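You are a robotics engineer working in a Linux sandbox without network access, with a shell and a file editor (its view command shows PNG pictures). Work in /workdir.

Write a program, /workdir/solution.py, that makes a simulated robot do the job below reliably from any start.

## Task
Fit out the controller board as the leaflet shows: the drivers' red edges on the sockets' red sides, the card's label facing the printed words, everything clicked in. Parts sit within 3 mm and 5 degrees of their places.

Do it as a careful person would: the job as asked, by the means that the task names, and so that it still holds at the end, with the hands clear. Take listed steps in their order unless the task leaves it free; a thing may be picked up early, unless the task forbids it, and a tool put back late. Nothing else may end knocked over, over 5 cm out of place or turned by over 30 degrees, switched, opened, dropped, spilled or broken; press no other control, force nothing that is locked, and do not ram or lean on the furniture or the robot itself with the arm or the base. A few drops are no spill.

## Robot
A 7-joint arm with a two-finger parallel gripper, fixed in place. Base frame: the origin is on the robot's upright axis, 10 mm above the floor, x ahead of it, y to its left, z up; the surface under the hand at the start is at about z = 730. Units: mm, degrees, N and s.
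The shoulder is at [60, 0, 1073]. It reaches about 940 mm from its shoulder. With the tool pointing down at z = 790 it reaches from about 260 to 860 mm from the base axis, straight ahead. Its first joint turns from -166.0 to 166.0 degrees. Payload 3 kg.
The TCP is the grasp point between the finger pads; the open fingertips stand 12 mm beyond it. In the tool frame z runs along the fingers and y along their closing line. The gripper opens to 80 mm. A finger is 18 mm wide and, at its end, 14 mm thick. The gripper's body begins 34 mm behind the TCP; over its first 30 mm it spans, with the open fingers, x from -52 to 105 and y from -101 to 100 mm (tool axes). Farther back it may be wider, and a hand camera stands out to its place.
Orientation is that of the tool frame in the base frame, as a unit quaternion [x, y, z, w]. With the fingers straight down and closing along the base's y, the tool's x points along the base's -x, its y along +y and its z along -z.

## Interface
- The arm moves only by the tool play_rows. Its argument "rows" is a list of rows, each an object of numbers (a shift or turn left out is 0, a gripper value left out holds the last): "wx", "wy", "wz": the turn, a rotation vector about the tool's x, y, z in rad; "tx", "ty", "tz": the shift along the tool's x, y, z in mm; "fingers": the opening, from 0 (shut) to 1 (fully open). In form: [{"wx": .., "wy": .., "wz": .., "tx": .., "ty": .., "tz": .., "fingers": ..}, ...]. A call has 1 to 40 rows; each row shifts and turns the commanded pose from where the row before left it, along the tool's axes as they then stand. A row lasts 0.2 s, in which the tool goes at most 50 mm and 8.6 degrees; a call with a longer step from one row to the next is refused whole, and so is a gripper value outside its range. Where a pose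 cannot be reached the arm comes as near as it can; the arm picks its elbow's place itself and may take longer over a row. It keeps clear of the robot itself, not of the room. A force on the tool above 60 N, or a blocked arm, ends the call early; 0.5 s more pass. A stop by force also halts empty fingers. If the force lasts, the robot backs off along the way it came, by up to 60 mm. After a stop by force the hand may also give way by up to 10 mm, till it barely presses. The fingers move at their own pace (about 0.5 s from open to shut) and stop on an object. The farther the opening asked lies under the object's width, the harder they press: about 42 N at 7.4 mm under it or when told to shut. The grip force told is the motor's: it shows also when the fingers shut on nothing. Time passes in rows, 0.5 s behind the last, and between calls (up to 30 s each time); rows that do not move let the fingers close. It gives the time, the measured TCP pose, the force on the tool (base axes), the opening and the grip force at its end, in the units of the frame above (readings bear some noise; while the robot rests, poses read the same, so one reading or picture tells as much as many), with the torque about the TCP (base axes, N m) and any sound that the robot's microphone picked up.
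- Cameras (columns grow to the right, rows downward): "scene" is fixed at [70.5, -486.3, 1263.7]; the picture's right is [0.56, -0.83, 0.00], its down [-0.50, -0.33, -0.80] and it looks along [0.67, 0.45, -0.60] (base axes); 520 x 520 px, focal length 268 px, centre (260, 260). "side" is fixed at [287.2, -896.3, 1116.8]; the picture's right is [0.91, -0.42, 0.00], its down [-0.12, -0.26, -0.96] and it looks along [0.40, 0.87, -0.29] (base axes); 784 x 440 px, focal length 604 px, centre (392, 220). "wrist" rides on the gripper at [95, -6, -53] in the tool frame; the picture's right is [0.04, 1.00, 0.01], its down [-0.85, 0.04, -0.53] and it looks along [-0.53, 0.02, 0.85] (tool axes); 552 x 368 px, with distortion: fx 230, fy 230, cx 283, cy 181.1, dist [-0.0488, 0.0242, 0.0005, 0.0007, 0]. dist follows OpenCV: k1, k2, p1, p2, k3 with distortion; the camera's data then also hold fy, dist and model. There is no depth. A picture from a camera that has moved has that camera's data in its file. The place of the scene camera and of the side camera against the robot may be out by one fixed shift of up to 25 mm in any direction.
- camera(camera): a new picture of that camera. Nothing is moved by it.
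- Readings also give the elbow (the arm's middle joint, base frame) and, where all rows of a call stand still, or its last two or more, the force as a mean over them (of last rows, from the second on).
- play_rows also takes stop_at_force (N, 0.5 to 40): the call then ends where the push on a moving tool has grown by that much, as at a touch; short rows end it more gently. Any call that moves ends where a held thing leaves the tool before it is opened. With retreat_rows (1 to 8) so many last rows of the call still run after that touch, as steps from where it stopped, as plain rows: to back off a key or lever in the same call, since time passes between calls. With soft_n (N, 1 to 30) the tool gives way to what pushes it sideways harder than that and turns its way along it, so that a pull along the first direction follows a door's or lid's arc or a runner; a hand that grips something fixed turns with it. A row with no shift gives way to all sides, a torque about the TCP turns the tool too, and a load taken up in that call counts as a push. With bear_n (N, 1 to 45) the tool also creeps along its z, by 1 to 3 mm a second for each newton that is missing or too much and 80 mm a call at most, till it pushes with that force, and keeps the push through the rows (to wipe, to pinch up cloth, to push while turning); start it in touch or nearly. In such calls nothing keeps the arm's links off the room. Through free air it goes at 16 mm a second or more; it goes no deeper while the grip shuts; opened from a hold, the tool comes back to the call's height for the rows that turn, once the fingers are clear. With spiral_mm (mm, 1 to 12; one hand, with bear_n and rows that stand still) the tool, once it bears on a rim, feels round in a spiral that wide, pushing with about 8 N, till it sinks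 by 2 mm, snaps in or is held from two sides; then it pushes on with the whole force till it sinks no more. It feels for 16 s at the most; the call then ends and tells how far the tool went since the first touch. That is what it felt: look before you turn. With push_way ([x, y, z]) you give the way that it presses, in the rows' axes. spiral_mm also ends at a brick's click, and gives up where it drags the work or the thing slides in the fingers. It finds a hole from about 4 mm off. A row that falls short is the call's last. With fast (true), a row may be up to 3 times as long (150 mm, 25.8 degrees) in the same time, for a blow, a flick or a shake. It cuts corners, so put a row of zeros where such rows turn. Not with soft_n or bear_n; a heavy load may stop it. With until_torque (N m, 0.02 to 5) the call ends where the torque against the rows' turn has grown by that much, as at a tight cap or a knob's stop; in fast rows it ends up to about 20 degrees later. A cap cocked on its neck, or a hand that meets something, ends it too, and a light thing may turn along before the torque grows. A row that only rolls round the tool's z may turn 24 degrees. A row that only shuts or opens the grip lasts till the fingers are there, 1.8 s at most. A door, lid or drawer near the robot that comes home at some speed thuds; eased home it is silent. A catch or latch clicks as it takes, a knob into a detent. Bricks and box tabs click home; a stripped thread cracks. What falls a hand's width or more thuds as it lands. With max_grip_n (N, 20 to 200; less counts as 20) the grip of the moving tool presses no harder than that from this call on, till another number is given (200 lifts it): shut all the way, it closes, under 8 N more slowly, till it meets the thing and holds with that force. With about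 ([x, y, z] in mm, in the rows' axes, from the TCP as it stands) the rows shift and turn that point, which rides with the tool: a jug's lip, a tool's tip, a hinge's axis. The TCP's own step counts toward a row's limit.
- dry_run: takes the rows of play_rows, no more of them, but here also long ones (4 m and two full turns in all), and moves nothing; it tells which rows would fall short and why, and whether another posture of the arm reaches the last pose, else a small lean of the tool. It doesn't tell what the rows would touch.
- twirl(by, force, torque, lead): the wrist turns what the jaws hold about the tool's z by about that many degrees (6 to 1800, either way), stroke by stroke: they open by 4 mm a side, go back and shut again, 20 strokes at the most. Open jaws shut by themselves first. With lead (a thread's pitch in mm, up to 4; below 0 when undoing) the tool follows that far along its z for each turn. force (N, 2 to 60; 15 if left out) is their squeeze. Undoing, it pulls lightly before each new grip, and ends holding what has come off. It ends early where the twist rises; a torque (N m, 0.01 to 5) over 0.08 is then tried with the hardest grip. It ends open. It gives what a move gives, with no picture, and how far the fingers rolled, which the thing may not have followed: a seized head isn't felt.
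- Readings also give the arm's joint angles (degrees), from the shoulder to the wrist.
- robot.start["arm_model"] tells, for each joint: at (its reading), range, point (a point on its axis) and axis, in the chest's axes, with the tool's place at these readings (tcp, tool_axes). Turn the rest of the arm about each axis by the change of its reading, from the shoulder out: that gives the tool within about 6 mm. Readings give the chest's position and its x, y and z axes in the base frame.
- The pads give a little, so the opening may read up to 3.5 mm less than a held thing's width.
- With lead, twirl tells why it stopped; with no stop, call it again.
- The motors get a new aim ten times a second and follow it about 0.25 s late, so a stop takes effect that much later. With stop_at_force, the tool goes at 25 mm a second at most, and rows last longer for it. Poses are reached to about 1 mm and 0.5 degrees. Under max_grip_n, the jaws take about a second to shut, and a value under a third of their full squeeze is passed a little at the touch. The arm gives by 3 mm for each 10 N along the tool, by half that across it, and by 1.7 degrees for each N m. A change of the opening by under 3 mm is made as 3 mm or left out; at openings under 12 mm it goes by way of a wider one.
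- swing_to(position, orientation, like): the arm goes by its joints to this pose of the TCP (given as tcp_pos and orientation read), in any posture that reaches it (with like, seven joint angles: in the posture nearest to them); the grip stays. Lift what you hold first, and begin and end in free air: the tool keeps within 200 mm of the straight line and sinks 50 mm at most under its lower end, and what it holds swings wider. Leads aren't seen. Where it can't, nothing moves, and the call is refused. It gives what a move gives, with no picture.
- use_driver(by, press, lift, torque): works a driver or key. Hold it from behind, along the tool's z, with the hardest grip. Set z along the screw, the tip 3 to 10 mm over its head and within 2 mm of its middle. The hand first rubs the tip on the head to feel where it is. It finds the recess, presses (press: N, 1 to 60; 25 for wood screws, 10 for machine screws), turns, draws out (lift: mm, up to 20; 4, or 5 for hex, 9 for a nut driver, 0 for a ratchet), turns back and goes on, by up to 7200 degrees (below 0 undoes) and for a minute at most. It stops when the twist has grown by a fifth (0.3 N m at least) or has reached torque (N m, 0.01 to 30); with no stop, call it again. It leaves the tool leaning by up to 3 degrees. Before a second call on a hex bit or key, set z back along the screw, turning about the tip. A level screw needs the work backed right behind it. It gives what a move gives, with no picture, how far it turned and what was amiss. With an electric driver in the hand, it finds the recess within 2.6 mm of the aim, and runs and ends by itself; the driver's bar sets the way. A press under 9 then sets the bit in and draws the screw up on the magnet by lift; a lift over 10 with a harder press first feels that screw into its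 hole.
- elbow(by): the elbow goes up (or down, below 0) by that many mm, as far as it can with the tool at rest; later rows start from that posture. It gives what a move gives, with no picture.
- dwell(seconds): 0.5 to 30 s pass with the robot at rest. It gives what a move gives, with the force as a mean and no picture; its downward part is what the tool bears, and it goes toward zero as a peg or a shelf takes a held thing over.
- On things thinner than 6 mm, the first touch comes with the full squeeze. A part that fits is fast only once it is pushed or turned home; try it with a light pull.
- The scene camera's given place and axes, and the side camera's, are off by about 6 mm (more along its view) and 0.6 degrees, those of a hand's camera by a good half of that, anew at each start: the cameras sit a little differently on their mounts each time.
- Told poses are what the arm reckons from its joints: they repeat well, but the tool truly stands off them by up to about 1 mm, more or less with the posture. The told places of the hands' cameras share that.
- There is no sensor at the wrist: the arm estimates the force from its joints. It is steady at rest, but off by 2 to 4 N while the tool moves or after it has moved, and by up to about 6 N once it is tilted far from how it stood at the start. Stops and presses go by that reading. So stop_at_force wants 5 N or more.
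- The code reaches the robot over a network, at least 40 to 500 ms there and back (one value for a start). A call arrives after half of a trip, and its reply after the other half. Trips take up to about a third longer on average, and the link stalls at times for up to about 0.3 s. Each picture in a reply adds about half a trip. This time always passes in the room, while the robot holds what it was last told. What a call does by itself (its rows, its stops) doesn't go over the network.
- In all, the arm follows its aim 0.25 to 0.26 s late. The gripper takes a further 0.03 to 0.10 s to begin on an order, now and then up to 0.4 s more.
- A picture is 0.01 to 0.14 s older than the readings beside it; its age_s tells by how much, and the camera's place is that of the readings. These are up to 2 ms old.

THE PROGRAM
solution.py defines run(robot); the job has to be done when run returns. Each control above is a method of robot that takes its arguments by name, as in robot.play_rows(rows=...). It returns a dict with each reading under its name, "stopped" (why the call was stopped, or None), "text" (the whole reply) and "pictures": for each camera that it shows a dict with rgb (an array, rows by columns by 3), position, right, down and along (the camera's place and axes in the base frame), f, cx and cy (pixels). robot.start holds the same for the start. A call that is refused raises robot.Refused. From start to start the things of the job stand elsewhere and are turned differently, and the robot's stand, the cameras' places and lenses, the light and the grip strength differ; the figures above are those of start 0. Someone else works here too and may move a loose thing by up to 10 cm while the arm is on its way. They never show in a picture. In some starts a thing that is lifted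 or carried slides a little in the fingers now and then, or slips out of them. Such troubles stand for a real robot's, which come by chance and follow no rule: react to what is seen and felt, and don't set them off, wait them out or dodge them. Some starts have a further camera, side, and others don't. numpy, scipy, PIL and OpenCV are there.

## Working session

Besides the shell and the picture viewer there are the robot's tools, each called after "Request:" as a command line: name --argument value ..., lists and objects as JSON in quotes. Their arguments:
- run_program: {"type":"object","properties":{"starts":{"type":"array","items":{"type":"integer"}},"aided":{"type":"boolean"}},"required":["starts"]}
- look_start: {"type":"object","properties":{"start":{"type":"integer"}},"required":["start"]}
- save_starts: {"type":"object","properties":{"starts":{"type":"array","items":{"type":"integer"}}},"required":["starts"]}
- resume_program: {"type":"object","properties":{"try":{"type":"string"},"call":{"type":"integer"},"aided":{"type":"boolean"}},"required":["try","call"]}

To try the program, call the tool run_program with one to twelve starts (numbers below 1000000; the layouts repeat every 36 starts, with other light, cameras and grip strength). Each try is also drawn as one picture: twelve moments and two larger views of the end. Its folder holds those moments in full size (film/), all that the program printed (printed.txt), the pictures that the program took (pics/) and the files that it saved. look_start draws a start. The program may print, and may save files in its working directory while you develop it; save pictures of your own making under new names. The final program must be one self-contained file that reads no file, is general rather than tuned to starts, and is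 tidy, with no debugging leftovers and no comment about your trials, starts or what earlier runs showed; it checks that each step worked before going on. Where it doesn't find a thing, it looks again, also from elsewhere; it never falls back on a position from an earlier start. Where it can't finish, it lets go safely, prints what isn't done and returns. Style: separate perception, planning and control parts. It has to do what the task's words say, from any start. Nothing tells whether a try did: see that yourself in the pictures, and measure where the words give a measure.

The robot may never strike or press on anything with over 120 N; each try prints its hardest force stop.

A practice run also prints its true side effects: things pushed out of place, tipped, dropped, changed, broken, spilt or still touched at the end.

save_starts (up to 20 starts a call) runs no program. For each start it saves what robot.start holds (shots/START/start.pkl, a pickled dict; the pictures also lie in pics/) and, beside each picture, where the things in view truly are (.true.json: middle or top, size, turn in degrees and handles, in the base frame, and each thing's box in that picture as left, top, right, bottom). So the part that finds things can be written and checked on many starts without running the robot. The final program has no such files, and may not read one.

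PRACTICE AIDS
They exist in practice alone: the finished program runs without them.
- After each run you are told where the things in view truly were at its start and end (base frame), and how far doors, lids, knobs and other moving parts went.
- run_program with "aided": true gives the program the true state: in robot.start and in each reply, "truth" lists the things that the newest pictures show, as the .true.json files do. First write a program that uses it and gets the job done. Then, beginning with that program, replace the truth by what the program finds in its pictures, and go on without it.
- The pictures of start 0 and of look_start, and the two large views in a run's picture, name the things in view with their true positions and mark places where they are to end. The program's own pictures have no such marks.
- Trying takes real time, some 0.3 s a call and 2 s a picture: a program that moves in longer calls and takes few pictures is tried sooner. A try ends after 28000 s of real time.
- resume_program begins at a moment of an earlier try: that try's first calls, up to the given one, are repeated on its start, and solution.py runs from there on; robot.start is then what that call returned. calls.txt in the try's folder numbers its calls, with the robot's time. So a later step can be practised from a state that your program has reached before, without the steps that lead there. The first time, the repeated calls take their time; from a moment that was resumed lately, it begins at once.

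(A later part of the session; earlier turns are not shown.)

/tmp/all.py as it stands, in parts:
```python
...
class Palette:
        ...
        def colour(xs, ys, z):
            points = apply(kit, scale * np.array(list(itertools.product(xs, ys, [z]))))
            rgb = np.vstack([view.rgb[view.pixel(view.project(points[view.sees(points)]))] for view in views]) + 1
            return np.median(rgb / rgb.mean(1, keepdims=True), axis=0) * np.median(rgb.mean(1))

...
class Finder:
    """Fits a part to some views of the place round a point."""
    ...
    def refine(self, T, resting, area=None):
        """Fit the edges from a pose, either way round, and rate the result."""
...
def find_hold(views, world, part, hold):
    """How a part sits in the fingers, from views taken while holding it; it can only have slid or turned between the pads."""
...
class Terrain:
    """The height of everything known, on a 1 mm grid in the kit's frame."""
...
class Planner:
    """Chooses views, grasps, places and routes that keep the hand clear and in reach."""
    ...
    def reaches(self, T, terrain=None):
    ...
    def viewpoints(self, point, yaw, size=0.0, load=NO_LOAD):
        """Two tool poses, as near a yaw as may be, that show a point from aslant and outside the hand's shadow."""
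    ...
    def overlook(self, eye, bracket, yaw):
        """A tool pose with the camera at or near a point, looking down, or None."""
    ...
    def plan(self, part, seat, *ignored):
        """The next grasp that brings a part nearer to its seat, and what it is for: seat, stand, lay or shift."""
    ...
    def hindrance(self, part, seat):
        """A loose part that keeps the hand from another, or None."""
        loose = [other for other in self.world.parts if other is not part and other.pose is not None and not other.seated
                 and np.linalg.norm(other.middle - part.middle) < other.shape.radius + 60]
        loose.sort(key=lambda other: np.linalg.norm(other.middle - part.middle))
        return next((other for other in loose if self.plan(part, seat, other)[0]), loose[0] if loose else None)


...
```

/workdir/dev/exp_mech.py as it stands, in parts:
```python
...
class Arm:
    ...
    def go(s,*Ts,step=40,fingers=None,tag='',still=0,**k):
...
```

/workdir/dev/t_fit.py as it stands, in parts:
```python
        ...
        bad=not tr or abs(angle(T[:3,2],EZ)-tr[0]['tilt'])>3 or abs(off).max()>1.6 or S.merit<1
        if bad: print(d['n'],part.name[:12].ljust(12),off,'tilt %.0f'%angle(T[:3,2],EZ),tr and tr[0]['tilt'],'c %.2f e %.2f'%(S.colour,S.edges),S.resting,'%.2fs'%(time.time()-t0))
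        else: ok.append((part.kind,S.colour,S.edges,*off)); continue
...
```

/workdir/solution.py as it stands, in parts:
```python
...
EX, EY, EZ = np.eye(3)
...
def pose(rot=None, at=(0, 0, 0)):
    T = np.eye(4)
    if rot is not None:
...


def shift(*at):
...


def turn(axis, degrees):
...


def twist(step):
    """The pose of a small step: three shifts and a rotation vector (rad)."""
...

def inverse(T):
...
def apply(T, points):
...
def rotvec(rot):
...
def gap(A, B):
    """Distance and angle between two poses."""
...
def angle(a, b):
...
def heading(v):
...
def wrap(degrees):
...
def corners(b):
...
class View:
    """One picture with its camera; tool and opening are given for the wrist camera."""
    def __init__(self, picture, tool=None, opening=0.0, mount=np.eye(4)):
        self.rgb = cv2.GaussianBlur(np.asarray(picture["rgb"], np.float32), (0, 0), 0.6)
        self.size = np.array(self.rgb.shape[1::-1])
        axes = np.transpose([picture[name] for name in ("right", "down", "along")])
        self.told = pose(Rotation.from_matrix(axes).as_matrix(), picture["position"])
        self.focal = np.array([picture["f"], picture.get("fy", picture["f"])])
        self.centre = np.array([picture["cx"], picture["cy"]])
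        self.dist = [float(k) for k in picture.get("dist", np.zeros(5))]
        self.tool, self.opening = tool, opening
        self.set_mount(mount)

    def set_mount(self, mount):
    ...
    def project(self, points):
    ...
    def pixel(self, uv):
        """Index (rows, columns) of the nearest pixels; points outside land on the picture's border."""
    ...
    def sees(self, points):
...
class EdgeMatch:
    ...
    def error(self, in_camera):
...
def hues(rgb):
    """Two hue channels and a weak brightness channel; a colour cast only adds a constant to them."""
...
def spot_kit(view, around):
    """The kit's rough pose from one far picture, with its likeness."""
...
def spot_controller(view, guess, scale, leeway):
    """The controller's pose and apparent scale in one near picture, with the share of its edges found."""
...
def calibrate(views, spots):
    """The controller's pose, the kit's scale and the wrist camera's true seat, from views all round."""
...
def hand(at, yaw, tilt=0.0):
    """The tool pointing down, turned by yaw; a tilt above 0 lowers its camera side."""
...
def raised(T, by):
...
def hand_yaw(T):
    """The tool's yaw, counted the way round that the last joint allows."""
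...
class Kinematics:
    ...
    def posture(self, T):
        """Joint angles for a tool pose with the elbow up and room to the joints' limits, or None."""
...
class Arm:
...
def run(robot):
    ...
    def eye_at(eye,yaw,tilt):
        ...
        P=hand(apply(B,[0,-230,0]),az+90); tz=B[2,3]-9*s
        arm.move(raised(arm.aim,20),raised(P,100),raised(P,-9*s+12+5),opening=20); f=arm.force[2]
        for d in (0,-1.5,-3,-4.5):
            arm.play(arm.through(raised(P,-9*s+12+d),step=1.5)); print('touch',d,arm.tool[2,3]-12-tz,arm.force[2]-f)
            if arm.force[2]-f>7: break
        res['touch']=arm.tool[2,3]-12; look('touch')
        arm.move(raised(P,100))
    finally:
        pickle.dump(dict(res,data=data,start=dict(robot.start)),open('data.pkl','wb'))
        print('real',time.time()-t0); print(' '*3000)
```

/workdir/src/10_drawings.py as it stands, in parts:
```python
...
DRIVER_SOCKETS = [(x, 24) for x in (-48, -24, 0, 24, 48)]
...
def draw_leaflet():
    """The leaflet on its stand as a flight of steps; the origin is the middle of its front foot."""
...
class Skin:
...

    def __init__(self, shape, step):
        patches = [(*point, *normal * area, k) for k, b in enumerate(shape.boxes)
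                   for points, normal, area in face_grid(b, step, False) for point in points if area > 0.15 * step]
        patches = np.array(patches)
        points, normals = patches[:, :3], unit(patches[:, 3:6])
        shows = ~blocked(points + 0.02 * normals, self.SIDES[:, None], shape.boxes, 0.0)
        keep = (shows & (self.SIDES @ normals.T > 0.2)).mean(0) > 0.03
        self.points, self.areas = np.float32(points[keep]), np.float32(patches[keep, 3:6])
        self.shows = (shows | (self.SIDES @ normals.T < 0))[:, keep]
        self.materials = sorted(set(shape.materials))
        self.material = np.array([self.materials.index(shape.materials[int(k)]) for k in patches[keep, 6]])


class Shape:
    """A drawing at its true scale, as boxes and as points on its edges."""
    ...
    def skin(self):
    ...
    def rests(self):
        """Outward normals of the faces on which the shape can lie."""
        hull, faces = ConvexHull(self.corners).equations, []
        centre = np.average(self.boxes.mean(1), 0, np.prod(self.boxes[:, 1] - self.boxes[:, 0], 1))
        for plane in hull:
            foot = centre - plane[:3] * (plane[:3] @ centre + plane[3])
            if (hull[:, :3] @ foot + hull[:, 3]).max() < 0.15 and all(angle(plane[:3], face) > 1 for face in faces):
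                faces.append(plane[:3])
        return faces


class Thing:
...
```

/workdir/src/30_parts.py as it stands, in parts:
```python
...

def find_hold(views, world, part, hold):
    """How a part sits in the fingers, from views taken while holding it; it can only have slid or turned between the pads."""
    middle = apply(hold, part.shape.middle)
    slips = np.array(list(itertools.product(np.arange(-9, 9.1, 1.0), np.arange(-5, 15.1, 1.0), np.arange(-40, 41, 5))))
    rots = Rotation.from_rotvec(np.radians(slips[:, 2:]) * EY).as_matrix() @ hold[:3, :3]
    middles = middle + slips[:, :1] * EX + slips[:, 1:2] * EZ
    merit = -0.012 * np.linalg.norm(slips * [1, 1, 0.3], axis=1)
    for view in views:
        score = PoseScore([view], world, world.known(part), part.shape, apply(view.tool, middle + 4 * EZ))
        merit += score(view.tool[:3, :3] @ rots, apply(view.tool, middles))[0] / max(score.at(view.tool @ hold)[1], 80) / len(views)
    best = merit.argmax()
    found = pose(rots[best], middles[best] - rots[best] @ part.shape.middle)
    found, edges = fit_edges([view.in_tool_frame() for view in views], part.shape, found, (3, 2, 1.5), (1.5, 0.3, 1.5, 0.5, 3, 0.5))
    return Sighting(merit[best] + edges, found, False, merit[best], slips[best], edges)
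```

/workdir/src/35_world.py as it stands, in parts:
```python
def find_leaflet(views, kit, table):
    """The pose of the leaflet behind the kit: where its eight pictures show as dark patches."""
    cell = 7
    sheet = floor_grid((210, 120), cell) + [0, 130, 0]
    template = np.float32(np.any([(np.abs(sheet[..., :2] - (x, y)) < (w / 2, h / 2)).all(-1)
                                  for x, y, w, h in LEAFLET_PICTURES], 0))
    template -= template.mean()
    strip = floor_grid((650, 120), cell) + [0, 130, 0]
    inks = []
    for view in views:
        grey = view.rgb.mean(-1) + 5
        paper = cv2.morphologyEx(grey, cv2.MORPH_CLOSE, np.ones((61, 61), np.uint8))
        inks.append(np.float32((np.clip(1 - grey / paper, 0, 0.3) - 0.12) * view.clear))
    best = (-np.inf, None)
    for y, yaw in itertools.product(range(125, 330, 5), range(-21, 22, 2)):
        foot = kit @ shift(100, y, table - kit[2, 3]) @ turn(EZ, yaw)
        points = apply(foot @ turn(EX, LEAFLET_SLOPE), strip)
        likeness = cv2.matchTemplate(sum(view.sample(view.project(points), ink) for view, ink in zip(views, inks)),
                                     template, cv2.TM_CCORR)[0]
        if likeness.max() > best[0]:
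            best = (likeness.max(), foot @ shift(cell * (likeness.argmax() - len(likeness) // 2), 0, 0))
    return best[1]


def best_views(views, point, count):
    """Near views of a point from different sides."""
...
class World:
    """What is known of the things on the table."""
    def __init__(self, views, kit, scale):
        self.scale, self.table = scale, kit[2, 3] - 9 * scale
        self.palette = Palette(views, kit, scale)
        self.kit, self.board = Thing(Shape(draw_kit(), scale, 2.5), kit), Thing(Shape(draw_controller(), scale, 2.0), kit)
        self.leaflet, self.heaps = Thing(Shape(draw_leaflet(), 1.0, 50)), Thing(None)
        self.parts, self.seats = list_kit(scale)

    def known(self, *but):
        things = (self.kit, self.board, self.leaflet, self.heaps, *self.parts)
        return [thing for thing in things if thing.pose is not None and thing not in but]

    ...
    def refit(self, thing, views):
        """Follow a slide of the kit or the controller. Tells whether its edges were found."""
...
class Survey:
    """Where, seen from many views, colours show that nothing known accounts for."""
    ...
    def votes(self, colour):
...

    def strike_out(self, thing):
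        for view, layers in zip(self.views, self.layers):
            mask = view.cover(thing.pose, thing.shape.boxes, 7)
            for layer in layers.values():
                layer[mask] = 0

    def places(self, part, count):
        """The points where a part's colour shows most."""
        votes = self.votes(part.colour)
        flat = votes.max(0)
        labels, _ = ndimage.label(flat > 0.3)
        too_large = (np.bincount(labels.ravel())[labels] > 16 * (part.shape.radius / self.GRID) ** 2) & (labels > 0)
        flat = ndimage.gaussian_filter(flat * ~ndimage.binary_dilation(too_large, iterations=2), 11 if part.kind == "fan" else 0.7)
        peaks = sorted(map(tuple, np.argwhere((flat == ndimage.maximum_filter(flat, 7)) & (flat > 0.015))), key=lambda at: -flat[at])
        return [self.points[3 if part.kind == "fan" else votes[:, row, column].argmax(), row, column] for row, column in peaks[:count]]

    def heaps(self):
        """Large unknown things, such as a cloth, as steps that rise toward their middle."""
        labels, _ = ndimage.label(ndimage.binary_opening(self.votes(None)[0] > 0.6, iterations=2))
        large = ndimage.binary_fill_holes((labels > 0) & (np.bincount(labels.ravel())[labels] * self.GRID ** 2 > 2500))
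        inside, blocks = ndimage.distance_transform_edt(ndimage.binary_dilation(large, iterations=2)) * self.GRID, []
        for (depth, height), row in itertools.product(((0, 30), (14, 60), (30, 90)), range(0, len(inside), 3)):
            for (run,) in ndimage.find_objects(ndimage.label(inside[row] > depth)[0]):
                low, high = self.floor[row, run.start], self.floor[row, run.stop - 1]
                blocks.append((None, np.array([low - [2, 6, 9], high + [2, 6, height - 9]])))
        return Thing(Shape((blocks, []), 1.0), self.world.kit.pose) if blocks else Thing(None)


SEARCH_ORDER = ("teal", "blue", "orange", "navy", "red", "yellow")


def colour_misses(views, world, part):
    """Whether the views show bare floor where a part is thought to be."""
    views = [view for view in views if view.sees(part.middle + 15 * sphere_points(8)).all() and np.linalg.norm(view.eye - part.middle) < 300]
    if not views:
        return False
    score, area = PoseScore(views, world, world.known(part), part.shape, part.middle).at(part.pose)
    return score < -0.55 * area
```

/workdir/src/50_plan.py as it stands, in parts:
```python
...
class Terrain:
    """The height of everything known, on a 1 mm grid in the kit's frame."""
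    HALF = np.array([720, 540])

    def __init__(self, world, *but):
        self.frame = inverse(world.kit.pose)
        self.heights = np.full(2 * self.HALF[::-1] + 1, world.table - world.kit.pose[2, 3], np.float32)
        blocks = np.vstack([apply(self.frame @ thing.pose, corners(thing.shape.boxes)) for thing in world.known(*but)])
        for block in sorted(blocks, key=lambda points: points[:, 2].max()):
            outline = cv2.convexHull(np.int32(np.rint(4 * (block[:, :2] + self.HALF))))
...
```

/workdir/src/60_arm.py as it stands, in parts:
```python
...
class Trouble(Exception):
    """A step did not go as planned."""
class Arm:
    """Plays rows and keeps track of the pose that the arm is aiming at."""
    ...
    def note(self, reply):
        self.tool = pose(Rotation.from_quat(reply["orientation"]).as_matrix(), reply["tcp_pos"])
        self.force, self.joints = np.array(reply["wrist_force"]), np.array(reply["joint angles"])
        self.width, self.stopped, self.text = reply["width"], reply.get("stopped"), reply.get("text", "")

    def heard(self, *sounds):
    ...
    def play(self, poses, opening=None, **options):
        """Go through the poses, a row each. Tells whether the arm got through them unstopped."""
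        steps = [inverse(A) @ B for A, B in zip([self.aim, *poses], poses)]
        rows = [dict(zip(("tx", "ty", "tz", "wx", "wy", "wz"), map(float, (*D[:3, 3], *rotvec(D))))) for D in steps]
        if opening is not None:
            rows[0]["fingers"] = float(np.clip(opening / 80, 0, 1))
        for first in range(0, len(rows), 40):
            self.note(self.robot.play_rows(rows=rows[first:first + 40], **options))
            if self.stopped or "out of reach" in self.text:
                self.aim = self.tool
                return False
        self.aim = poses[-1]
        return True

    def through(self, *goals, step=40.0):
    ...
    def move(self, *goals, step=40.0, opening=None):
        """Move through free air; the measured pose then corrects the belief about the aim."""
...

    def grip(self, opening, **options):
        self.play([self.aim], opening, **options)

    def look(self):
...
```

```bash
cd /workdir && python3 - <<'E'
p='src/10_drawings.py'; s=open(p).read()
s=s.replace("hull, faces = ConvexHull(self.corners).equations, []","solid = self.boxes[np.ptp(self.boxes, axis=1).min(1) > 0.2]\n        hull, faces = ConvexHull(corners(solid).reshape(-1, 3)).equations, []")
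open(p,'w').write(s)
p='src/35_world.py'; s=open(p).read()
old=s[s.index('        return [self.points[3 if part.kind'):s.index('    def heaps')]
s=s.replace(old,'''        points = (self.points[3 if part.kind == "fan" else votes[:, row, column].argmax(), row, column] for row, column in peaks)
        return list(itertools.islice((point for point in points if len(best_views(self.views, point, 2)) > 1), count))

    def sight(self, part, count):
        """The best fit of a part at the places where its colour shows most, or None."""
        sightings = []
        for point in self.places(part, count):
            sightings.append(Finder(best_views(self.views, point, 4), self.world, part, point).search())
            if sightings[-1].merit > LEAST_MERIT[part.kind] + 0.2:
                break
        return max(sightings, key=lambda sighting: sighting.merit, default=None)

''')
s=s.replace('''SEARCH_ORDER = ("teal", "blue", "orange", "navy", "red", "yellow")
''','''SEARCH_ORDER = ("teal", "blue", "orange", "navy", "red", "yellow")
LEAST_MERIT = {"driver": 0.95, "fuse": 1.05, "card": 0.9, "plug": 1.2, "fan": 1.0}


def red_side(views, world, seat):
    """-1 or 1: the side of a driver's socket, along the controller's x, that is red."""
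    def redness(side):
        points = apply(world.board.pose, seat.home[:3, 3] + world.scale * np.array([(side * 3, y, -2.5) for y in (-6, 0, 6)]))
        return np.mean(np.concatenate([hues(view.rgb[view.pixel(view.project(points[view.sees(points)]))])[:, 0] for view in views]))

    return max((-1, 1), key=redness)
''')
open(p,'w').write(s)
p='src/60_arm.py'; s=open(p).read()
s=s.replace('''    def grip(self''','''    def settle(self, goal):
        """Go to a pose close by and work off what is left of the error."""
        for _ in range(3):
            self.move(goal, step=10)
            if gap(self.tool, goal)[0] < 0.3:
                break

    def lower(self, goal, step, force):
        """Go to a pose, or till something is touched. Gives how far above the pose the tool then is."""
        self.play(self.through(goal, step=step), stop_at_force=force)
        return self.tool[2, 3] - goal[2, 3]

    def press(self, rest, force, lowest):
        """Press down, giving way sideways, till a click is heard (True) or the force or the lowest height is reached."""
        for _ in range(30):
            push = self.force - rest
            if self.heard("snap", "click"):
                return True
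            if push[2] > force or self.tool[2, 3] < lowest:
                return False
            if not self.play(self.through(shift(*0.06 * push[:2], -1.8) @ self.aim, step=0.6)):
                return self.heard("snap", "click")
        return False

    def ease(self):
        """Stop pressing."""
        self.play(self.through(self.tool, step=6))

    def grip(self''')
open(p,'w').write(s)
E
cat > src/70_job.py <<'E'


# ======================================================================================
# Control: the job
# ======================================================================================

class Job:
    CALIBRATION_VIEWS = ((-90, -5, 60, 150), (0, -25, 10, 175), (90, -30, 0, 175), (90, 3, 95, 140), (180, 0, 70, 140))
    FEELING = ((0, 0), (1, 0), (-1, 0), (0, 1), (0, -1), (2, 0), (-2, 0), (1, 1), (-1, 1), (1, -1), (-1, -1))

    def __init__(self, robot):
        self.robot, self.arm, self.kinematics = robot, Arm(robot), Kinematics(robot.start)
        self.bracket = apply(inverse(self.arm.tool), robot.start["pictures"]["wrist"]["position"])
        self.world = self.planner = self.held = self.grasp = None

    # ---- finding things

    def kit_guesses(self):
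        """Rough poses of the kit: from the fixed cameras first, then from looks around."""
        around = (600, 0, 748)
        for name in ("scene", "side"):
            if name in self.robot.start["pictures"]:
                yield spot_kit(View(self.robot.start["pictures"][name]), around)[1]
        for way in (0, 35, -35, 65, -65):
            self.arm.move(hand(apply(turn(EZ, way), (480, 0, 1120)), way, -10))
            yield spot_kit(self.arm.look(), around)[1]

    def take_bearings(self):
        """Measure the kit, the camera's seat and the leaflet. Gives the views taken."""
        for kit in self.kit_guesses():
            way, front = heading(kit[:3, 3]), heading(kit[:3, 1])
            if abs(wrap(front - way)) > 70 or not 420 < np.hypot(*kit[:2, 3]) < 820:
                continue
            self.arm.move(hand(apply(kit, (60, -120, 270)), front, 10), opening=80)
            wide = self.arm.look()
            self.arm.move(eye_at(apply(kit, (0, -90, 210)), front, -10, self.bracket))
            views = [self.arm.look()]
            spots = [spot_controller(views[0], kit, 0.965, 70)]
            if spots[0][0] < 0.45:
                continue
            kit = shift(*spots[0][1][:2, 3], kit[2, 3] + 4) @ turn(EZ, heading(spots[0][1][:3, 0]))
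            for yaw, tilt, back, height in self.CALIBRATION_VIEWS:
                T = eye_at(kit[:3, 3] + apply(turn(EZ, way + yaw), (-back, 0, height)), way + yaw, tilt, self.bracket)
                if self.kinematics.posture(T) is not None:
                    self.arm.move(T)
                    view = self.arm.look()
                    spot = spot_controller(view, kit, 0.965, 70)
                    if spot[0] > 0.5:
                        views.append(view)
                        spots.append(spot)
            if len(views) > 3:
                kit, scale, self.arm.mount = calibrate(views, spots)
                for view in (wide, *views):
                    view.set_mount(self.arm.mount)
                self.world = World([wide, *views], kit, scale)
                self.world.leaflet.pose = find_leaflet([wide, views[0]], kit, self.world.table)
                for seat in self.world.seats[:len(DRIVER_SOCKETS)]:
                    seat.home = seat.home @ turn(EZ, 90 + 90 * red_side(views, self.world, seat))
                self.planner = Planner(self.kinematics, self.world)
                return [wide, *views]
        raise Trouble("the controller board was not found")

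    def sweep(self, spots, height):
        """Look down from above spots in the kit's frame."""
        views = []
        for x, y in spots:
            T = self.planner.overlook(apply(self.world.kit.pose, (x, y, height)), self.bracket, hand_yaw(self.arm.aim))
            if T is not None and self.planner.route(self.arm.aim, T):
                self.travel(T, opening=80)
                views.append(self.arm.look())
        return views

    def search(self, views=()):
        """Look over the table for the parts whose places are not known, closer and wider while some are missing."""
        world, views = self.world, list(views)
        sweeps = [([(-230, 100), (0, 110), (230, 100), (260, -100), (0, -130), (-260, -100)], 235),
                  ([(-330, -20), (-200, 20), (-300, 150), (-120, 170), (120, 130), (320, 90), (190, 10), (340, -40),
                    (150, -160), (0, -20), (-150, -160)], 165),
                  ([(-400, -180), (-150, -250), (150, -250), (420, -180), (430, 40), (-250, 250), (-420, 220)], 235)]
        for spots, height in sweeps:
            views += self.sweep(spots, height)
            self.follow_kit(views)
            self.forget_moved(views)
            missing = sorted((part for part in world.parts if part.pose is None),
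                             key=lambda part: (SEARCH_ORDER.index(part.colour), -part.shape.radius))
            survey = Survey(views, world, {part.colour for part in missing})
            for part in missing:
                sighting = survey.sight(part, 5)
                if sighting and not self.accept(part, sighting, 0.1) and sighting.merit > 0.4:
                    self.inspect(part, apply(sighting.pose, part.shape.middle))
                if part.pose is not None:
                    survey.strike_out(part)
                if world.heaps is None:
                    world.heaps = survey.heaps()
                    survey.strike_out(world.heaps)
            if all(part.pose is not None for part in world.parts):
                return

    def follow_kit(self, views):
        """Find the kit again if it has slid."""
        world = self.world
        near = best_views(views, world.board.middle, 2)
        if near and not world.refit(world.board, near):
            share, T, _ = spot_controller(near[0], world.board.pose, world.scale, 130)
            if share > 0.5:
                world.kit.pose = world.board.pose = shift(*T[:2, 3], world.board.pose[2, 3]) @ turn(EZ, heading(T[:3, 0]))
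                world.refit(world.board, near)

    def forget_moved(self, views):
        for part in self.world.parts:
            if part.pose is not None and not part.seated and colour_misses(views, self.world, part):
                part.pose = None

    @staticmethod
    def accept(part, sighting, caution=0.0):
        sure = sighting is not None and sighting.merit > LEAST_MERIT[part.kind] + caution
        part.pose, part.resting = (sighting.pose, sighting.resting) if sure else (None, False)
        return sure

    def look_at(self, point, yaw, size=0.0):
        poses = self.planner.viewpoints(point, yaw, size, self.load())
        if not poses:
            raise Trouble("there is no way to look at a place")
        views = []
        for T in sorted(poses, key=lambda T: gap(T, self.arm.aim)[0]):
            self.travel(T)
            views.append(self.arm.look())
        return views

    def inspect(self, part, point):
        """Measure the pose of a part that lies near a point. Tells whether it is there."""
        world, size, views = self.world, 45 * (part.kind == "fan"), []
        upright = part.pose is not None and angle(part.pose[:3, 2], EZ) < 20
        yaw = heading(part.pose[:3, 0]) + 180 if upright else hand_yaw(self.arm.aim)
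        for _ in range(2):
            views += self.look_at(point, yaw, size)
            sighting = Finder(views, world, part, point).search()
            if sighting.merit < LEAST_MERIT[part.kind] + 0.3:
                others = Survey(views, world, [part.colour], point, (110, 110)).sight(part, 2)
                sighting = max(filter(None, (sighting, others)), key=lambda found: found.merit)
            middle = apply(sighting.pose, part.shape.middle)
            plain = sighting.resting and sighting.merit > LEAST_MERIT[part.kind] + 0.2 and np.linalg.norm(middle - point) < 30
            if plain or sighting.merit < 0.4:
                break
            point, yaw = middle, hand_yaw(self.arm.aim)
            yaw += 90 if yaw < heading(point) + 45 else -90
        self.accept(part, sighting)
        self.forget_moved(views)
        return part.pose is not None

    # ---- handling parts

    def load(self):
        return apply(self.grasp.hold, self.held.shape.skin.points[::5]) if self.held else NO_LOAD

    def travel(self, goal, opening=None):
        route = self.planner.route(self.arm.aim, goal, self.load())
        if route is None:
            raise Trouble("there is no route for the hand")
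        if abs(self.arm.joints[2]) > 45:
            self.arm.move(route[0])
            self.arm.note(self.robot.elbow(by=150))
        self.arm.move(*route, opening=opening)
        if self.held and self.arm.width < 0.4:
            raise Trouble("the part slipped out")

    def pick(self, part, grasp):
        arm, above = self.arm, raised(grasp.tool, 27)
        self.travel(above, opening=grasp.opening)
        arm.settle(above)
        if arm.lower(raised(grasp.tool, 2), 4, 9) > 1.5 or arm.lower(grasp.tool, 1, 6) > 1.8:
            raise Trouble("the fingers met something on the way down")
        if arm.stopped:
            arm.play([raised(arm.aim, 0.5)])
        arm.grip(0)
        if not -2.8 < arm.width - grasp.width < 1.5 or arm.width < 0.4:
            arm.grip(grasp.opening)
            raise Trouble("the fingers did not close on the part as planned")
        off = inverse(arm.tool) @ grasp.tool
        self.held, part.pose = part, None
        self.grasp = grasp._replace(hold=twist(np.r_[off[:3, 3], rotvec(off)] * [1, 0, 1, 0, 1, 0]) @ grasp.hold)
        arm.move(raised(arm.aim, 16), step=8)

    def check_hold(self, views):
        """Take note of a slide of the held part. Tells whether it slid."""
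        found = find_hold(views, self.world, self.held, self.grasp.hold)
        points = self.held.shape.corners
        slid = np.linalg.norm(apply(found.pose, points) - apply(self.grasp.hold, points), axis=1).max() > 99
        if slid:
            self.grasp = self.grasp._replace(hold=found.pose)
        return slid

    def release(self, play):
        self.arm.grip(self.grasp.width + play)
        self.held.pose, self.held.resting = self.arm.tool @ self.grasp.hold, False
        self.held = None
        self.arm.move(raised(self.arm.aim, 24), step=12)

    def put(self, seat, purpose):
        """Stand or lay the held part down."""
        arm, part = self.arm, self.held
        stands = self.world.stands(part.kind)
        if purpose == "stand" and stands:
            views = self.look_at(np.mean(stands, 0)[:3, 3], heading(self.world.kit.pose[:3, 1]))
            self.world.refit(self.world.kit, views)
        else:
            self.travel(raised(arm.aim, 30))
            views = [arm.look()]
        self.check_hold(views)
        terrain = Terrain(self.world)
        places = (self.planner.place(part, self.grasp, seat, way, terrain) for way in (purpose, "lay", "shift"))
        place = next(filter(None, places), None)
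        if place is None:
            raise Trouble("there is no room to put the part down")
        self.travel(raised(place.tool, place.entry + 14))
        for x, y in self.FEELING[:7] if place.entry else self.FEELING[:1]:
            goal = shift(self.world.kit.pose[:3, :3] @ (1.6 * y, 1.1 * x, 0)) @ place.tool
            if arm.lower(raised(goal, place.entry + 3), 4, 8) < 1.5:
                arm.settle(raised(goal, place.entry + 3))
                arm.lower(goal, 1, 6)
            if not place.entry or arm.tool[2, 3] < goal[2, 3] + place.entry - 2.5:
                return self.release(10 if place.entry else 14)
            arm.move(raised(arm.aim, 4))
        raise Trouble("the part did not go into its holder")

    def insert(self, seat):
        """Push the held part into its seat and let go. Tells whether it clicked."""
        arm, world = self.arm, self.world
        goal = world.home(seat) @ inverse(self.grasp.hold)
        views = self.look_at(world.home(seat)[:3, 3], hand_yaw(goal))
        if not world.refit(world.board, views):
            self.follow_kit(views)
        self.check_hold(views)
        home = world.home(seat) @ inverse(self.grasp.hold)
        self.travel(raised(home, seat.depth + 14))
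        for x, y in self.FEELING:
            goal = home @ shift(1.7 * x, 1.7 * y, 0)
            if arm.lower(raised(goal, seat.depth + 2.5), 4, 8) > 1.5:
                raise Trouble("the part met something above its seat")
            arm.settle(raised(goal, seat.depth + 2.5))
            rest = arm.force
            touch = arm.lower(raised(goal, -1), 0.9, 6)
            clicked = arm.press(rest, 21, goal[2, 3] - 2)
            height = arm.tool[2, 3] - goal[2, 3]
            if clicked or height < seat.depth - 1.8 or touch - height > 0.6:
                clicked = clicked or arm.press(rest, 48, goal[2, 3] - 2)
                if clicked or arm.tool[2, 3] < goal[2, 3] + seat.depth - 2:
                    arm.ease()
                    self.release(9)
                    return clicked
            arm.move(raised(goal, seat.depth + 2.5), step=8)
        raise Trouble("the part did not go into its seat")

    def press_top(self, part, seat):
        """Press a part that stands in its seat home with the shut fingertips. Tells whether it clicked."""
        arm = self.arm
        goal = self.world.home(seat) @ hand((0, 0, part.shape.corners[:, 2].max() + 12), 180)
        goal = goal if self.planner.reaches(goal) else goal @ HALF_TURN
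        self.travel(raised(goal, seat.depth + 5), opening=0)
        arm.settle(raised(goal, seat.depth + 5))
        rest = arm.force
        arm.lower(raised(goal, -1), 1, 6)
        clicked = arm.press(rest, 48, goal[2, 3] - 2)
        arm.move(raised(goal, seat.depth + 15), step=10)
        return clicked

    def check_seat(self, part, seat):
        """Look at a part in its seat. Gives how far off home it is in mm and degrees, or None if it is not there."""
        home = self.world.home(seat)
        views = self.look_at(apply(home, part.shape.middle), heading(self.world.board.pose[:3, 1]) + 45, 45 * (part.kind == "fan"))
        self.world.refit(self.world.board, views)
        home = self.world.home(seat)
        sighting = Finder(views, self.world, part, apply(home, part.shape.middle)).refine(home, False)
        if sighting.merit < 0.7:
            return None
        part.pose = sighting.pose
        ways = [home, home @ HALF_TURN] if part.kind in ("fuse", "fan") else [home]
        return min((gap(sighting.pose, way) for way in ways), key=lambda off: off[1])

    def fit(self, seat):
        """Bring a part into a seat, by as many regrasps as it takes."""
        part, hard = None, []
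        for _ in range(14):
            try:
                if any(other.pose is None for other in self.world.parts if other not in self.lost):
                    self.search()
                    self.lost = [other for other in self.world.parts if other.pose is None]
                loose = [other for other in self.world.parts if other.shape is seat.shape and not other.seated and other.pose is not None]
                if not loose:
                    return
                if part not in loose:
                    part = min(loose, key=lambda other: np.linalg.norm(other.middle - self.planner.bench[0][0]) + 1000 * hard.count(other))
                if not self.inspect(part, part.middle):
                    continue
                grasp, purpose = self.planner.plan(part, seat)
                if grasp is None:
                    self.make_room(part, seat)
                    hard.append(part)
                    part = None
                    continue
                self.pick(part, grasp)
                if purpose != "seat":
                    self.put(seat, purpose)
                elif self.finish_seat(part, seat, self.insert(seat)):
                    return
            except Trouble as trouble:
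                print(f"{seat.name}: {trouble}")
                self.recover(seat)

    def finish_seat(self, part, seat, clicked):
        off = self.check_seat(part, seat)
        if off and not clicked and off[0] < seat.depth + 1 and off[1] < 20:
            clicked = self.press_top(part, seat)
            off = self.check_seat(part, seat)
        if off and off[0] < (3 if clicked else 1.2) and off[1] < (20 if clicked else 5):
            part.pose, part.seated, seat.part = self.world.home(seat), True, part
        return part.seated

    def make_room(self, part, seat):
        other = self.planner.hindrance(part, seat)
        if other and self.inspect(other, other.middle):
            grasp, purpose = self.planner.plan(other, None)
            if grasp:
                self.pick(other, grasp)
                self.put(None, purpose)

    def recover(self, seat):
        """After a trouble: get clear, lay a held part on the bench, or look where it fell."""
        arm, part = self.arm, self.held
        arm.play(arm.through(raised(arm.aim, 20), step=10))
        if part and arm.width > 0.4:
            self.put(seat, "lay")
        elif part:
            self.held = None
            self.inspect(part, np.r_[arm.tool[:2, 3], self.world.table + 12])

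    def work(self):
        self.lost = []
        self.search(self.take_bearings())
        self.lost = [part for part in self.world.parts if part.pose is None]
        for seat in self.world.seats:
            self.fit(seat)
        self.travel(hand(apply(self.world.kit.pose, (0, -130, 170)), hand_yaw(self.arm.aim)))


def run(robot):
    job = Job(robot)
    try:
        job.work()
    except (Trouble, robot.Refused) as trouble:
        print("Stopped:", trouble)
    undone = [seat.name for seat in job.world.seats if seat.part is None] if job.world else ["everything"]
    print("Not done: " + ", ".join(undone) if undone else "All parts are clicked in.")
E
python3 - <<'E'
p='/workdir/src/35_world.py'; s=open(p).read()
s=s.replace("Thing(Shape(draw_leaflet(), 1.0, 50)), Thing(None)","Thing(Shape(draw_leaflet(), 1.0, 50)), None")
s=s.replace("if thing.pose is not None and thing not in but]","if thing and thing.pose is not None and thing not in but]")
s=s.replace('''    def strike_out(self, thing):
        for view, layers in zip(self.views, self.layers):
''','''    def strike_out(self, thing):
        for view, layers in zip(self.views, self.layers) if thing.pose is not None else ():
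''')
open(p,'w').write(s)
E
cat > dev/hooks.py <<'E'


# ---------------- development hooks
import pickle,time,traceback
np.set_printoptions(precision=1,suppress=True,linewidth=200)
_LOG=open('log.txt','w'); _D=dict(views=[],events=[]); _J=[None]; _T=[0.0]; _TRUTH={}; _N=[0]; _print=print; _SHORT=[]
def log(*a): _print(f'[{_N[0]} {_T[0]:.0f}s]',*a,file=_LOG,flush=True)
def print(*a): log('PRINT',*a); _SHORT.append(' '.join(map(str,a))[:110])
def _tilt(T): return np.degrees(np.arctan2(-T[2,0],-T[2,2]))
def _loc(p): return apply(inverse(_J[0].world.kit.pose),p)
def _name(p): return p.kind+('' if p.kind in('driver','card','fan') else p.colour[0] if p.kind=='fuse' else '4' if p.shape.radius>17 else '2')
def _true(part,T):
    m=apply(T,part.shape.middle); L=[t for t in _TRUTH.get('now',[]) if {'fan':'bracket'}.get(part.kind,part.kind) in t['name']]
    if not L: return ''
    t=min(L,key=lambda t:np.linalg.norm(m-t['centre'])); return f"TRUE off {m-t['centre']} tilt {t.get('tilt')}"
def _state():
    w=_J[0].world
    return dict(kit=w.kit.pose,board=w.board.pose,leaflet=w.leaflet.pose,heaps=w.heaps and w.heaps.shape and (w.heaps.shape.boxes,w.heaps.pose),parts=[(p.pose,p.resting,p.seated) for p in w.parts])
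def _wrap(cls,name):
    old=getattr(cls,name) if cls else globals()[name]
    def deco(f):
        new=lambda *a,**k:f(old,*a,**k)
        setattr(cls,name,new) if cls else globals().__setitem__(name,new)
    return deco
class _R:
    def __init__(s,r): s.r=r; s.start=r.start; s.Refused=r.Refused
    def __getattr__(s,n):
        def call(**k):
            o=getattr(s.r,n)(**k); _N[0]+=1
            if n=='camera':
                if o.get('truth') is not None: _TRUTH['now']=o['truth']
                _TRUTH['pic']=o['pictures']['wrist']
            else:
                _T[0]=o['t']; ex=[l[:120] for l in o['text'].split('\n') if l.startswith(('heard','stopped')) or 'reach' in l or 'leant' in l or 'slid' in l or 'left' in l]
                if ex or n!='play_rows': log('   ',n,ex,'F',o['wrist_force'],'w',o['width'],'q3',o['joint angles'][2])
            return o
        return call
@_wrap(Arm,'look')
def _(old,s):
    v=old(s); v.i=len(_D['views']); p=dict(_TRUTH['pic']); p['rgb']=cv2.imencode('.png',p['rgb'])[1]
    _D['views'].append(dict(picture=p,tool=s.tool,width=s.width,truth=_TRUTH.get('now'),call=_N[0])); return v
def _sig(f,S,what):
    log(' ',what,_name(f.part),'ev',len(_D['events']),'v',[v.i for v in f.views],'at',_loc(apply(S.pose,f.shape.middle)),'tilt %.0f m %.2f c %.2f p %.2f e %.2f'%(angle(S.pose[:3,2],EZ),S.merit,S.colour,S.pattern,S.edges),'rest' if S.resting else 'free',_true(f.part,S.pose))
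    _D['events'].append(dict(what=what,part=f.world.parts.index(f.part),views=[v.i for v in f.views],point=f.point,pose=S.pose,merit=S.merit,state=_state()))
@_wrap(Finder,'search')
def _(old,f): S=old(f); _sig(f,S,'search'); return S
@_wrap(Finder,'refine')
def _(old,f,T,r,area=None):
    S=old(f,T,r,area)
    if area is None: _sig(f,S,'refine'); log('     off',(inverse(T)@S.pose)[:3,3],'%.1f'%gap(T,S.pose)[1])
    return S
@_wrap(None,'find_hold')
def _(old,views,world,part,hold):
    S=old(views,world,part,hold); m=part.shape.middle
    log('  hold',_name(part),'ev',len(_D['events']),'v',[v.i for v in views],'d',apply(S.pose,m)-apply(hold,m),'rot %.1f'%np.degrees(rotvec(S.pose@inverse(hold)))[1],'c %.2f e %.2f'%(S.colour,S.edges),S.pattern,_true(part,views[-1].tool@hold))
    _D['events'].append(dict(what='hold',part=world.parts.index(part),views=[v.i for v in views],hold=hold,pose=S.pose,state=_state())); return S
@_wrap(World,'refit')
def _(old,w,thing,views):
    T=thing.pose; r=old(w,thing,views); D=inverse(T)@thing.pose; log('  refit','kit' if thing is w.kit else 'board',[v.i for v in views],r,D[:2,3],'%.2f'%heading(D[:3,0])); return r
@_wrap(Planner,'plan')
def _(old,p,part,seat,*a,**k):
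    t=time.time(); g,why=old(p,part,seat,*a,**k)
    log('  plan',_name(part),'ev',len(_D['events']),why,g and 'tilt %.0f yaw %.0f m %.2f bite %.2f w %.1f open %.1f'%(_tilt(g.tool),hand_yaw(g.tool),g.merit,g.bite,g.width,g.opening),'%.1fs'%(time.time()-t))
    _D['events'].append(dict(what='plan',part=p.world.parts.index(part),seat=seat and p.world.seats.index(seat),state=_state())); return g,why
@_wrap(Arm,'lower')
def _(old,a,goal,step,force):
    r=old(a,goal,step,force)
    if step<2 or a.stopped: log('    lower %.1f'%r,'xy',(a.tool-goal)[:2,3],'tilt %.0f'%_tilt(goal),'F',a.force)
    return r
@_wrap(Arm,'press')
def _(old,a,rest,force,lowest):
    r=old(a,rest,force,lowest); log('    press',force,r,'h %.1f'%(a.tool[2,3]-lowest-2),'F',a.force-rest); return r
@_wrap(Arm,'grip')
def _(old,a,w,**k): old(a,w,**k); w or log('    grip',a.width)
@_wrap(Job,'fit')
def _(old,j,seat): log('FIT',seat.name); return old(j,seat)
@_wrap(Job,'search')
def _(old,j,*a): log('SEARCH',[_name(p) for p in j.world.parts if p.pose is None]); a or _SHORT.append('search'); return old(j,*a)
@_wrap(Job,'__init__')
def _(old,j,r): _J[0]=j; old(j,r)
@_wrap(None,'run')
def _(old,robot):
    t=time.time(); c=time.process_time()
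    try: old(_R(robot))
    except Exception: log(traceback.format_exc()); _SHORT.append(traceback.format_exc()[-400:])
    j=_J[0]; w=j.world
    _D.update(mount=j.arm.mount,start={k:v for k,v in robot.start.items() if k!='pictures'},scale=w and w.scale,table=w and w.table,palette=w and vars(w.palette))
    pickle.dump(_D,open('data.pkl','wb'))
    _print(' | '.join(_SHORT)[-700:],f'[sim {_T[0]:.0f}s real {time.time()-t:.0f}s cpu {time.process_time()-c:.0f}s calls {_N[0]} pics {len(_D["views"])}]')
E
cat src/*.py dev/hooks.py > solution.py && (cd /tmp && python3 -c "exec(open('/workdir/solution.py').read())") ; df -h /workdir | tail -1; du -sh runs
```

```text
/dev/vda        252G  2.2G   79G   3% /
599M	runs
```

Request:
run_program --starts '[0,16]' --aided true

```text
start 0: the program ran to its end; ended at 1785 s after 959 calls; force stops 0; side effects: none; picture: runs/022_start0/film.png
truly, at the start (base frame, mm): stepper driver middle [590.0, 72.0, 747.0], turned -66.0 degrees; stepper driver middle [533.0, 21.0, 747.0], turned -44.0 degrees; stepper driver middle [541.0, 166.0, 747.0], turned -162.0 degrees; stepper driver middle [713.0, -66.0, 747.0], turned -6.0 degrees; stepper driver middle [715.0, -123.0, 747.0], turned -1.0 degrees; red fuse middle [697.0, -383.0, 742.0], turned -145.0 degrees; yellow fuse middle [576.0, -366.0, 742.0], turned 138.0 degrees; memory card middle [618.0, -364.0, 755.0], turned -97.0 degrees; two-way terminal plug middle [716.0, -242.0, 746.0], turned 22.0 degrees; four-way terminal plug middle [552.0, -268.0, 746.0], turned -116.0 degrees; fan bracket middle [689.0, 107.0, 753.0], turned 129.0 degrees; controller board middle [620.0, -116.0, 763.0], turned -84.0 degrees; controller kit board middle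 [644.0, -113.0, 740.0], turned -84.0 degrees
truly, at the end (base frame, mm): stepper driver middle [645.0, -91.0, 763.0], turned -83.0 degrees; stepper driver middle [642.0, -67.0, 763.0], turned -83.0 degrees; stepper driver middle [652.0, -162.0, 763.0], turned -85.0 degrees; stepper driver middle [649.0, -138.0, 763.0], turned -84.0 degrees; stepper driver middle [647.0, -114.0, 763.0], turned -84.0 degrees; red fuse middle [589.0, -52.0, 761.0], turned -84.0 degrees; yellow fuse middle [592.0, -84.0, 761.0], turned 96.0 degrees; memory card middle [596.0, -119.0, 765.0], turned -84.0 degrees; two-way terminal plug middle [599.0, -151.0, 761.0], turned 96.0 degrees; four-way terminal plug middle [602.0, -185.0, 761.0], turned -84.0 degrees; fan bracket middle [647.0, -114.0, 786.0], turned 96.0 degrees; controller board middle [623.0, -117.0, 763.0], turned -84.0 degrees; controller kit board middle [646.0, -114.0, 740.0], turned -84.0 degrees
search | search | Not done: the two-way plug, the four-way plug [sim 1785s real 1640s cpu 191s calls 959 pics 223]

start 16: the program ran to its end; ended at 184 s after 101 calls; force stops 0; side effects: controller driver4 is still touched; picture: runs/022_start16/film.png
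truly, at the start (base frame, mm): stepper driver middle [591.0, -25.0, 754.0], turned -91.0 degrees; stepper driver middle [509.0, -39.0, 751.0], turned 80.0 degrees; stepper driver middle [593.0, 76.0, 745.0], turned 65.0 degrees; stepper driver middle [731.0, -62.0, 750.0], turned -171.0 degrees; stepper driver middle [638.0, -127.0, 754.0], turned -1.0 degrees; red fuse middle [590.0, -560.0, 741.0], turned 97.0 degrees; yellow fuse middle [664.0, -519.0, 749.0], turned -91.0 degrees; memory card middle [515.0, -504.0, 763.0], turned 93.0 degrees; two-way terminal plug middle [697.0, -256.0, 753.0], turned 36.0 degrees; four-way terminal plug middle [683.0, -478.0, 753.0], turned 166.0 degrees; fan bracket middle [684.0, -58.0, 763.0], turned 80.0 degrees; controller board middle [591.0, -258.0, 770.0], turned -92.0 degrees; controller kit board middle [614.0, -259.0, 748.0], turned -92.0 degrees; yellow towel middle [688.0, 232.0, 764.0], its own corners [[723.0, 331.0, 747.0], [619.0, 255.0, 740.0], [658.0, 112.0, 741.0], [740.0, 278.0, 754.0]], 20% lying open
truly, at the end (base frame, mm): stepper driver middle [591.0, -25.0, 754.0], turned -91.0 degrees; stepper driver middle [615.0, -213.0, 770.0], turned -92.0 degrees; stepper driver middle [593.0, 76.0, 745.0], turned 65.0 degrees; stepper driver middle [731.0, -62.0, 750.0], turned -171.0 degrees; stepper driver middle [638.0, -127.0, 850.0], turned 0.0 degrees; red fuse middle [590.0, -560.0, 741.0], turned 97.0 degrees; yellow fuse middle [664.0, -519.0, 749.0], turned -91.0 degrees; memory card middle [515.0, -504.0, 763.0], turned 93.0 degrees; two-way terminal plug middle [697.0, -256.0, 753.0], turned 36.0 degrees; four-way terminal plug middle [683.0, -478.0, 753.0], turned 166.0 degrees; fan bracket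 middle [684.0, -58.0, 763.0], turned 80.0 degrees; controller board middle [591.0, -258.0, 770.0], turned -92.0 degrees; controller kit board middle [614.0, -259.0, 748.0], turned -92.0 degrees; controller leaflet middle [874.0, -404.0, 871.0], turned -105.0 degrees; yellow towel middle [688.0, 232.0, 764.0], its own corners [[723.0, 331.0, 747.0], [619.0, 255.0, 740.0], [658.0, 112.0, 741.0], [740.0, 278.0, 754.0]], 20% lying open
driver 2: there is no route for the hand | Stopped: there is no route for the hand | Not done: driver 2, driver 3, driver 4, driver 5, the red fuse, the yellow fuse, the card, the two-way plug, t [sim 184s real 146s cpu 26s calls 101 pics 30]
```

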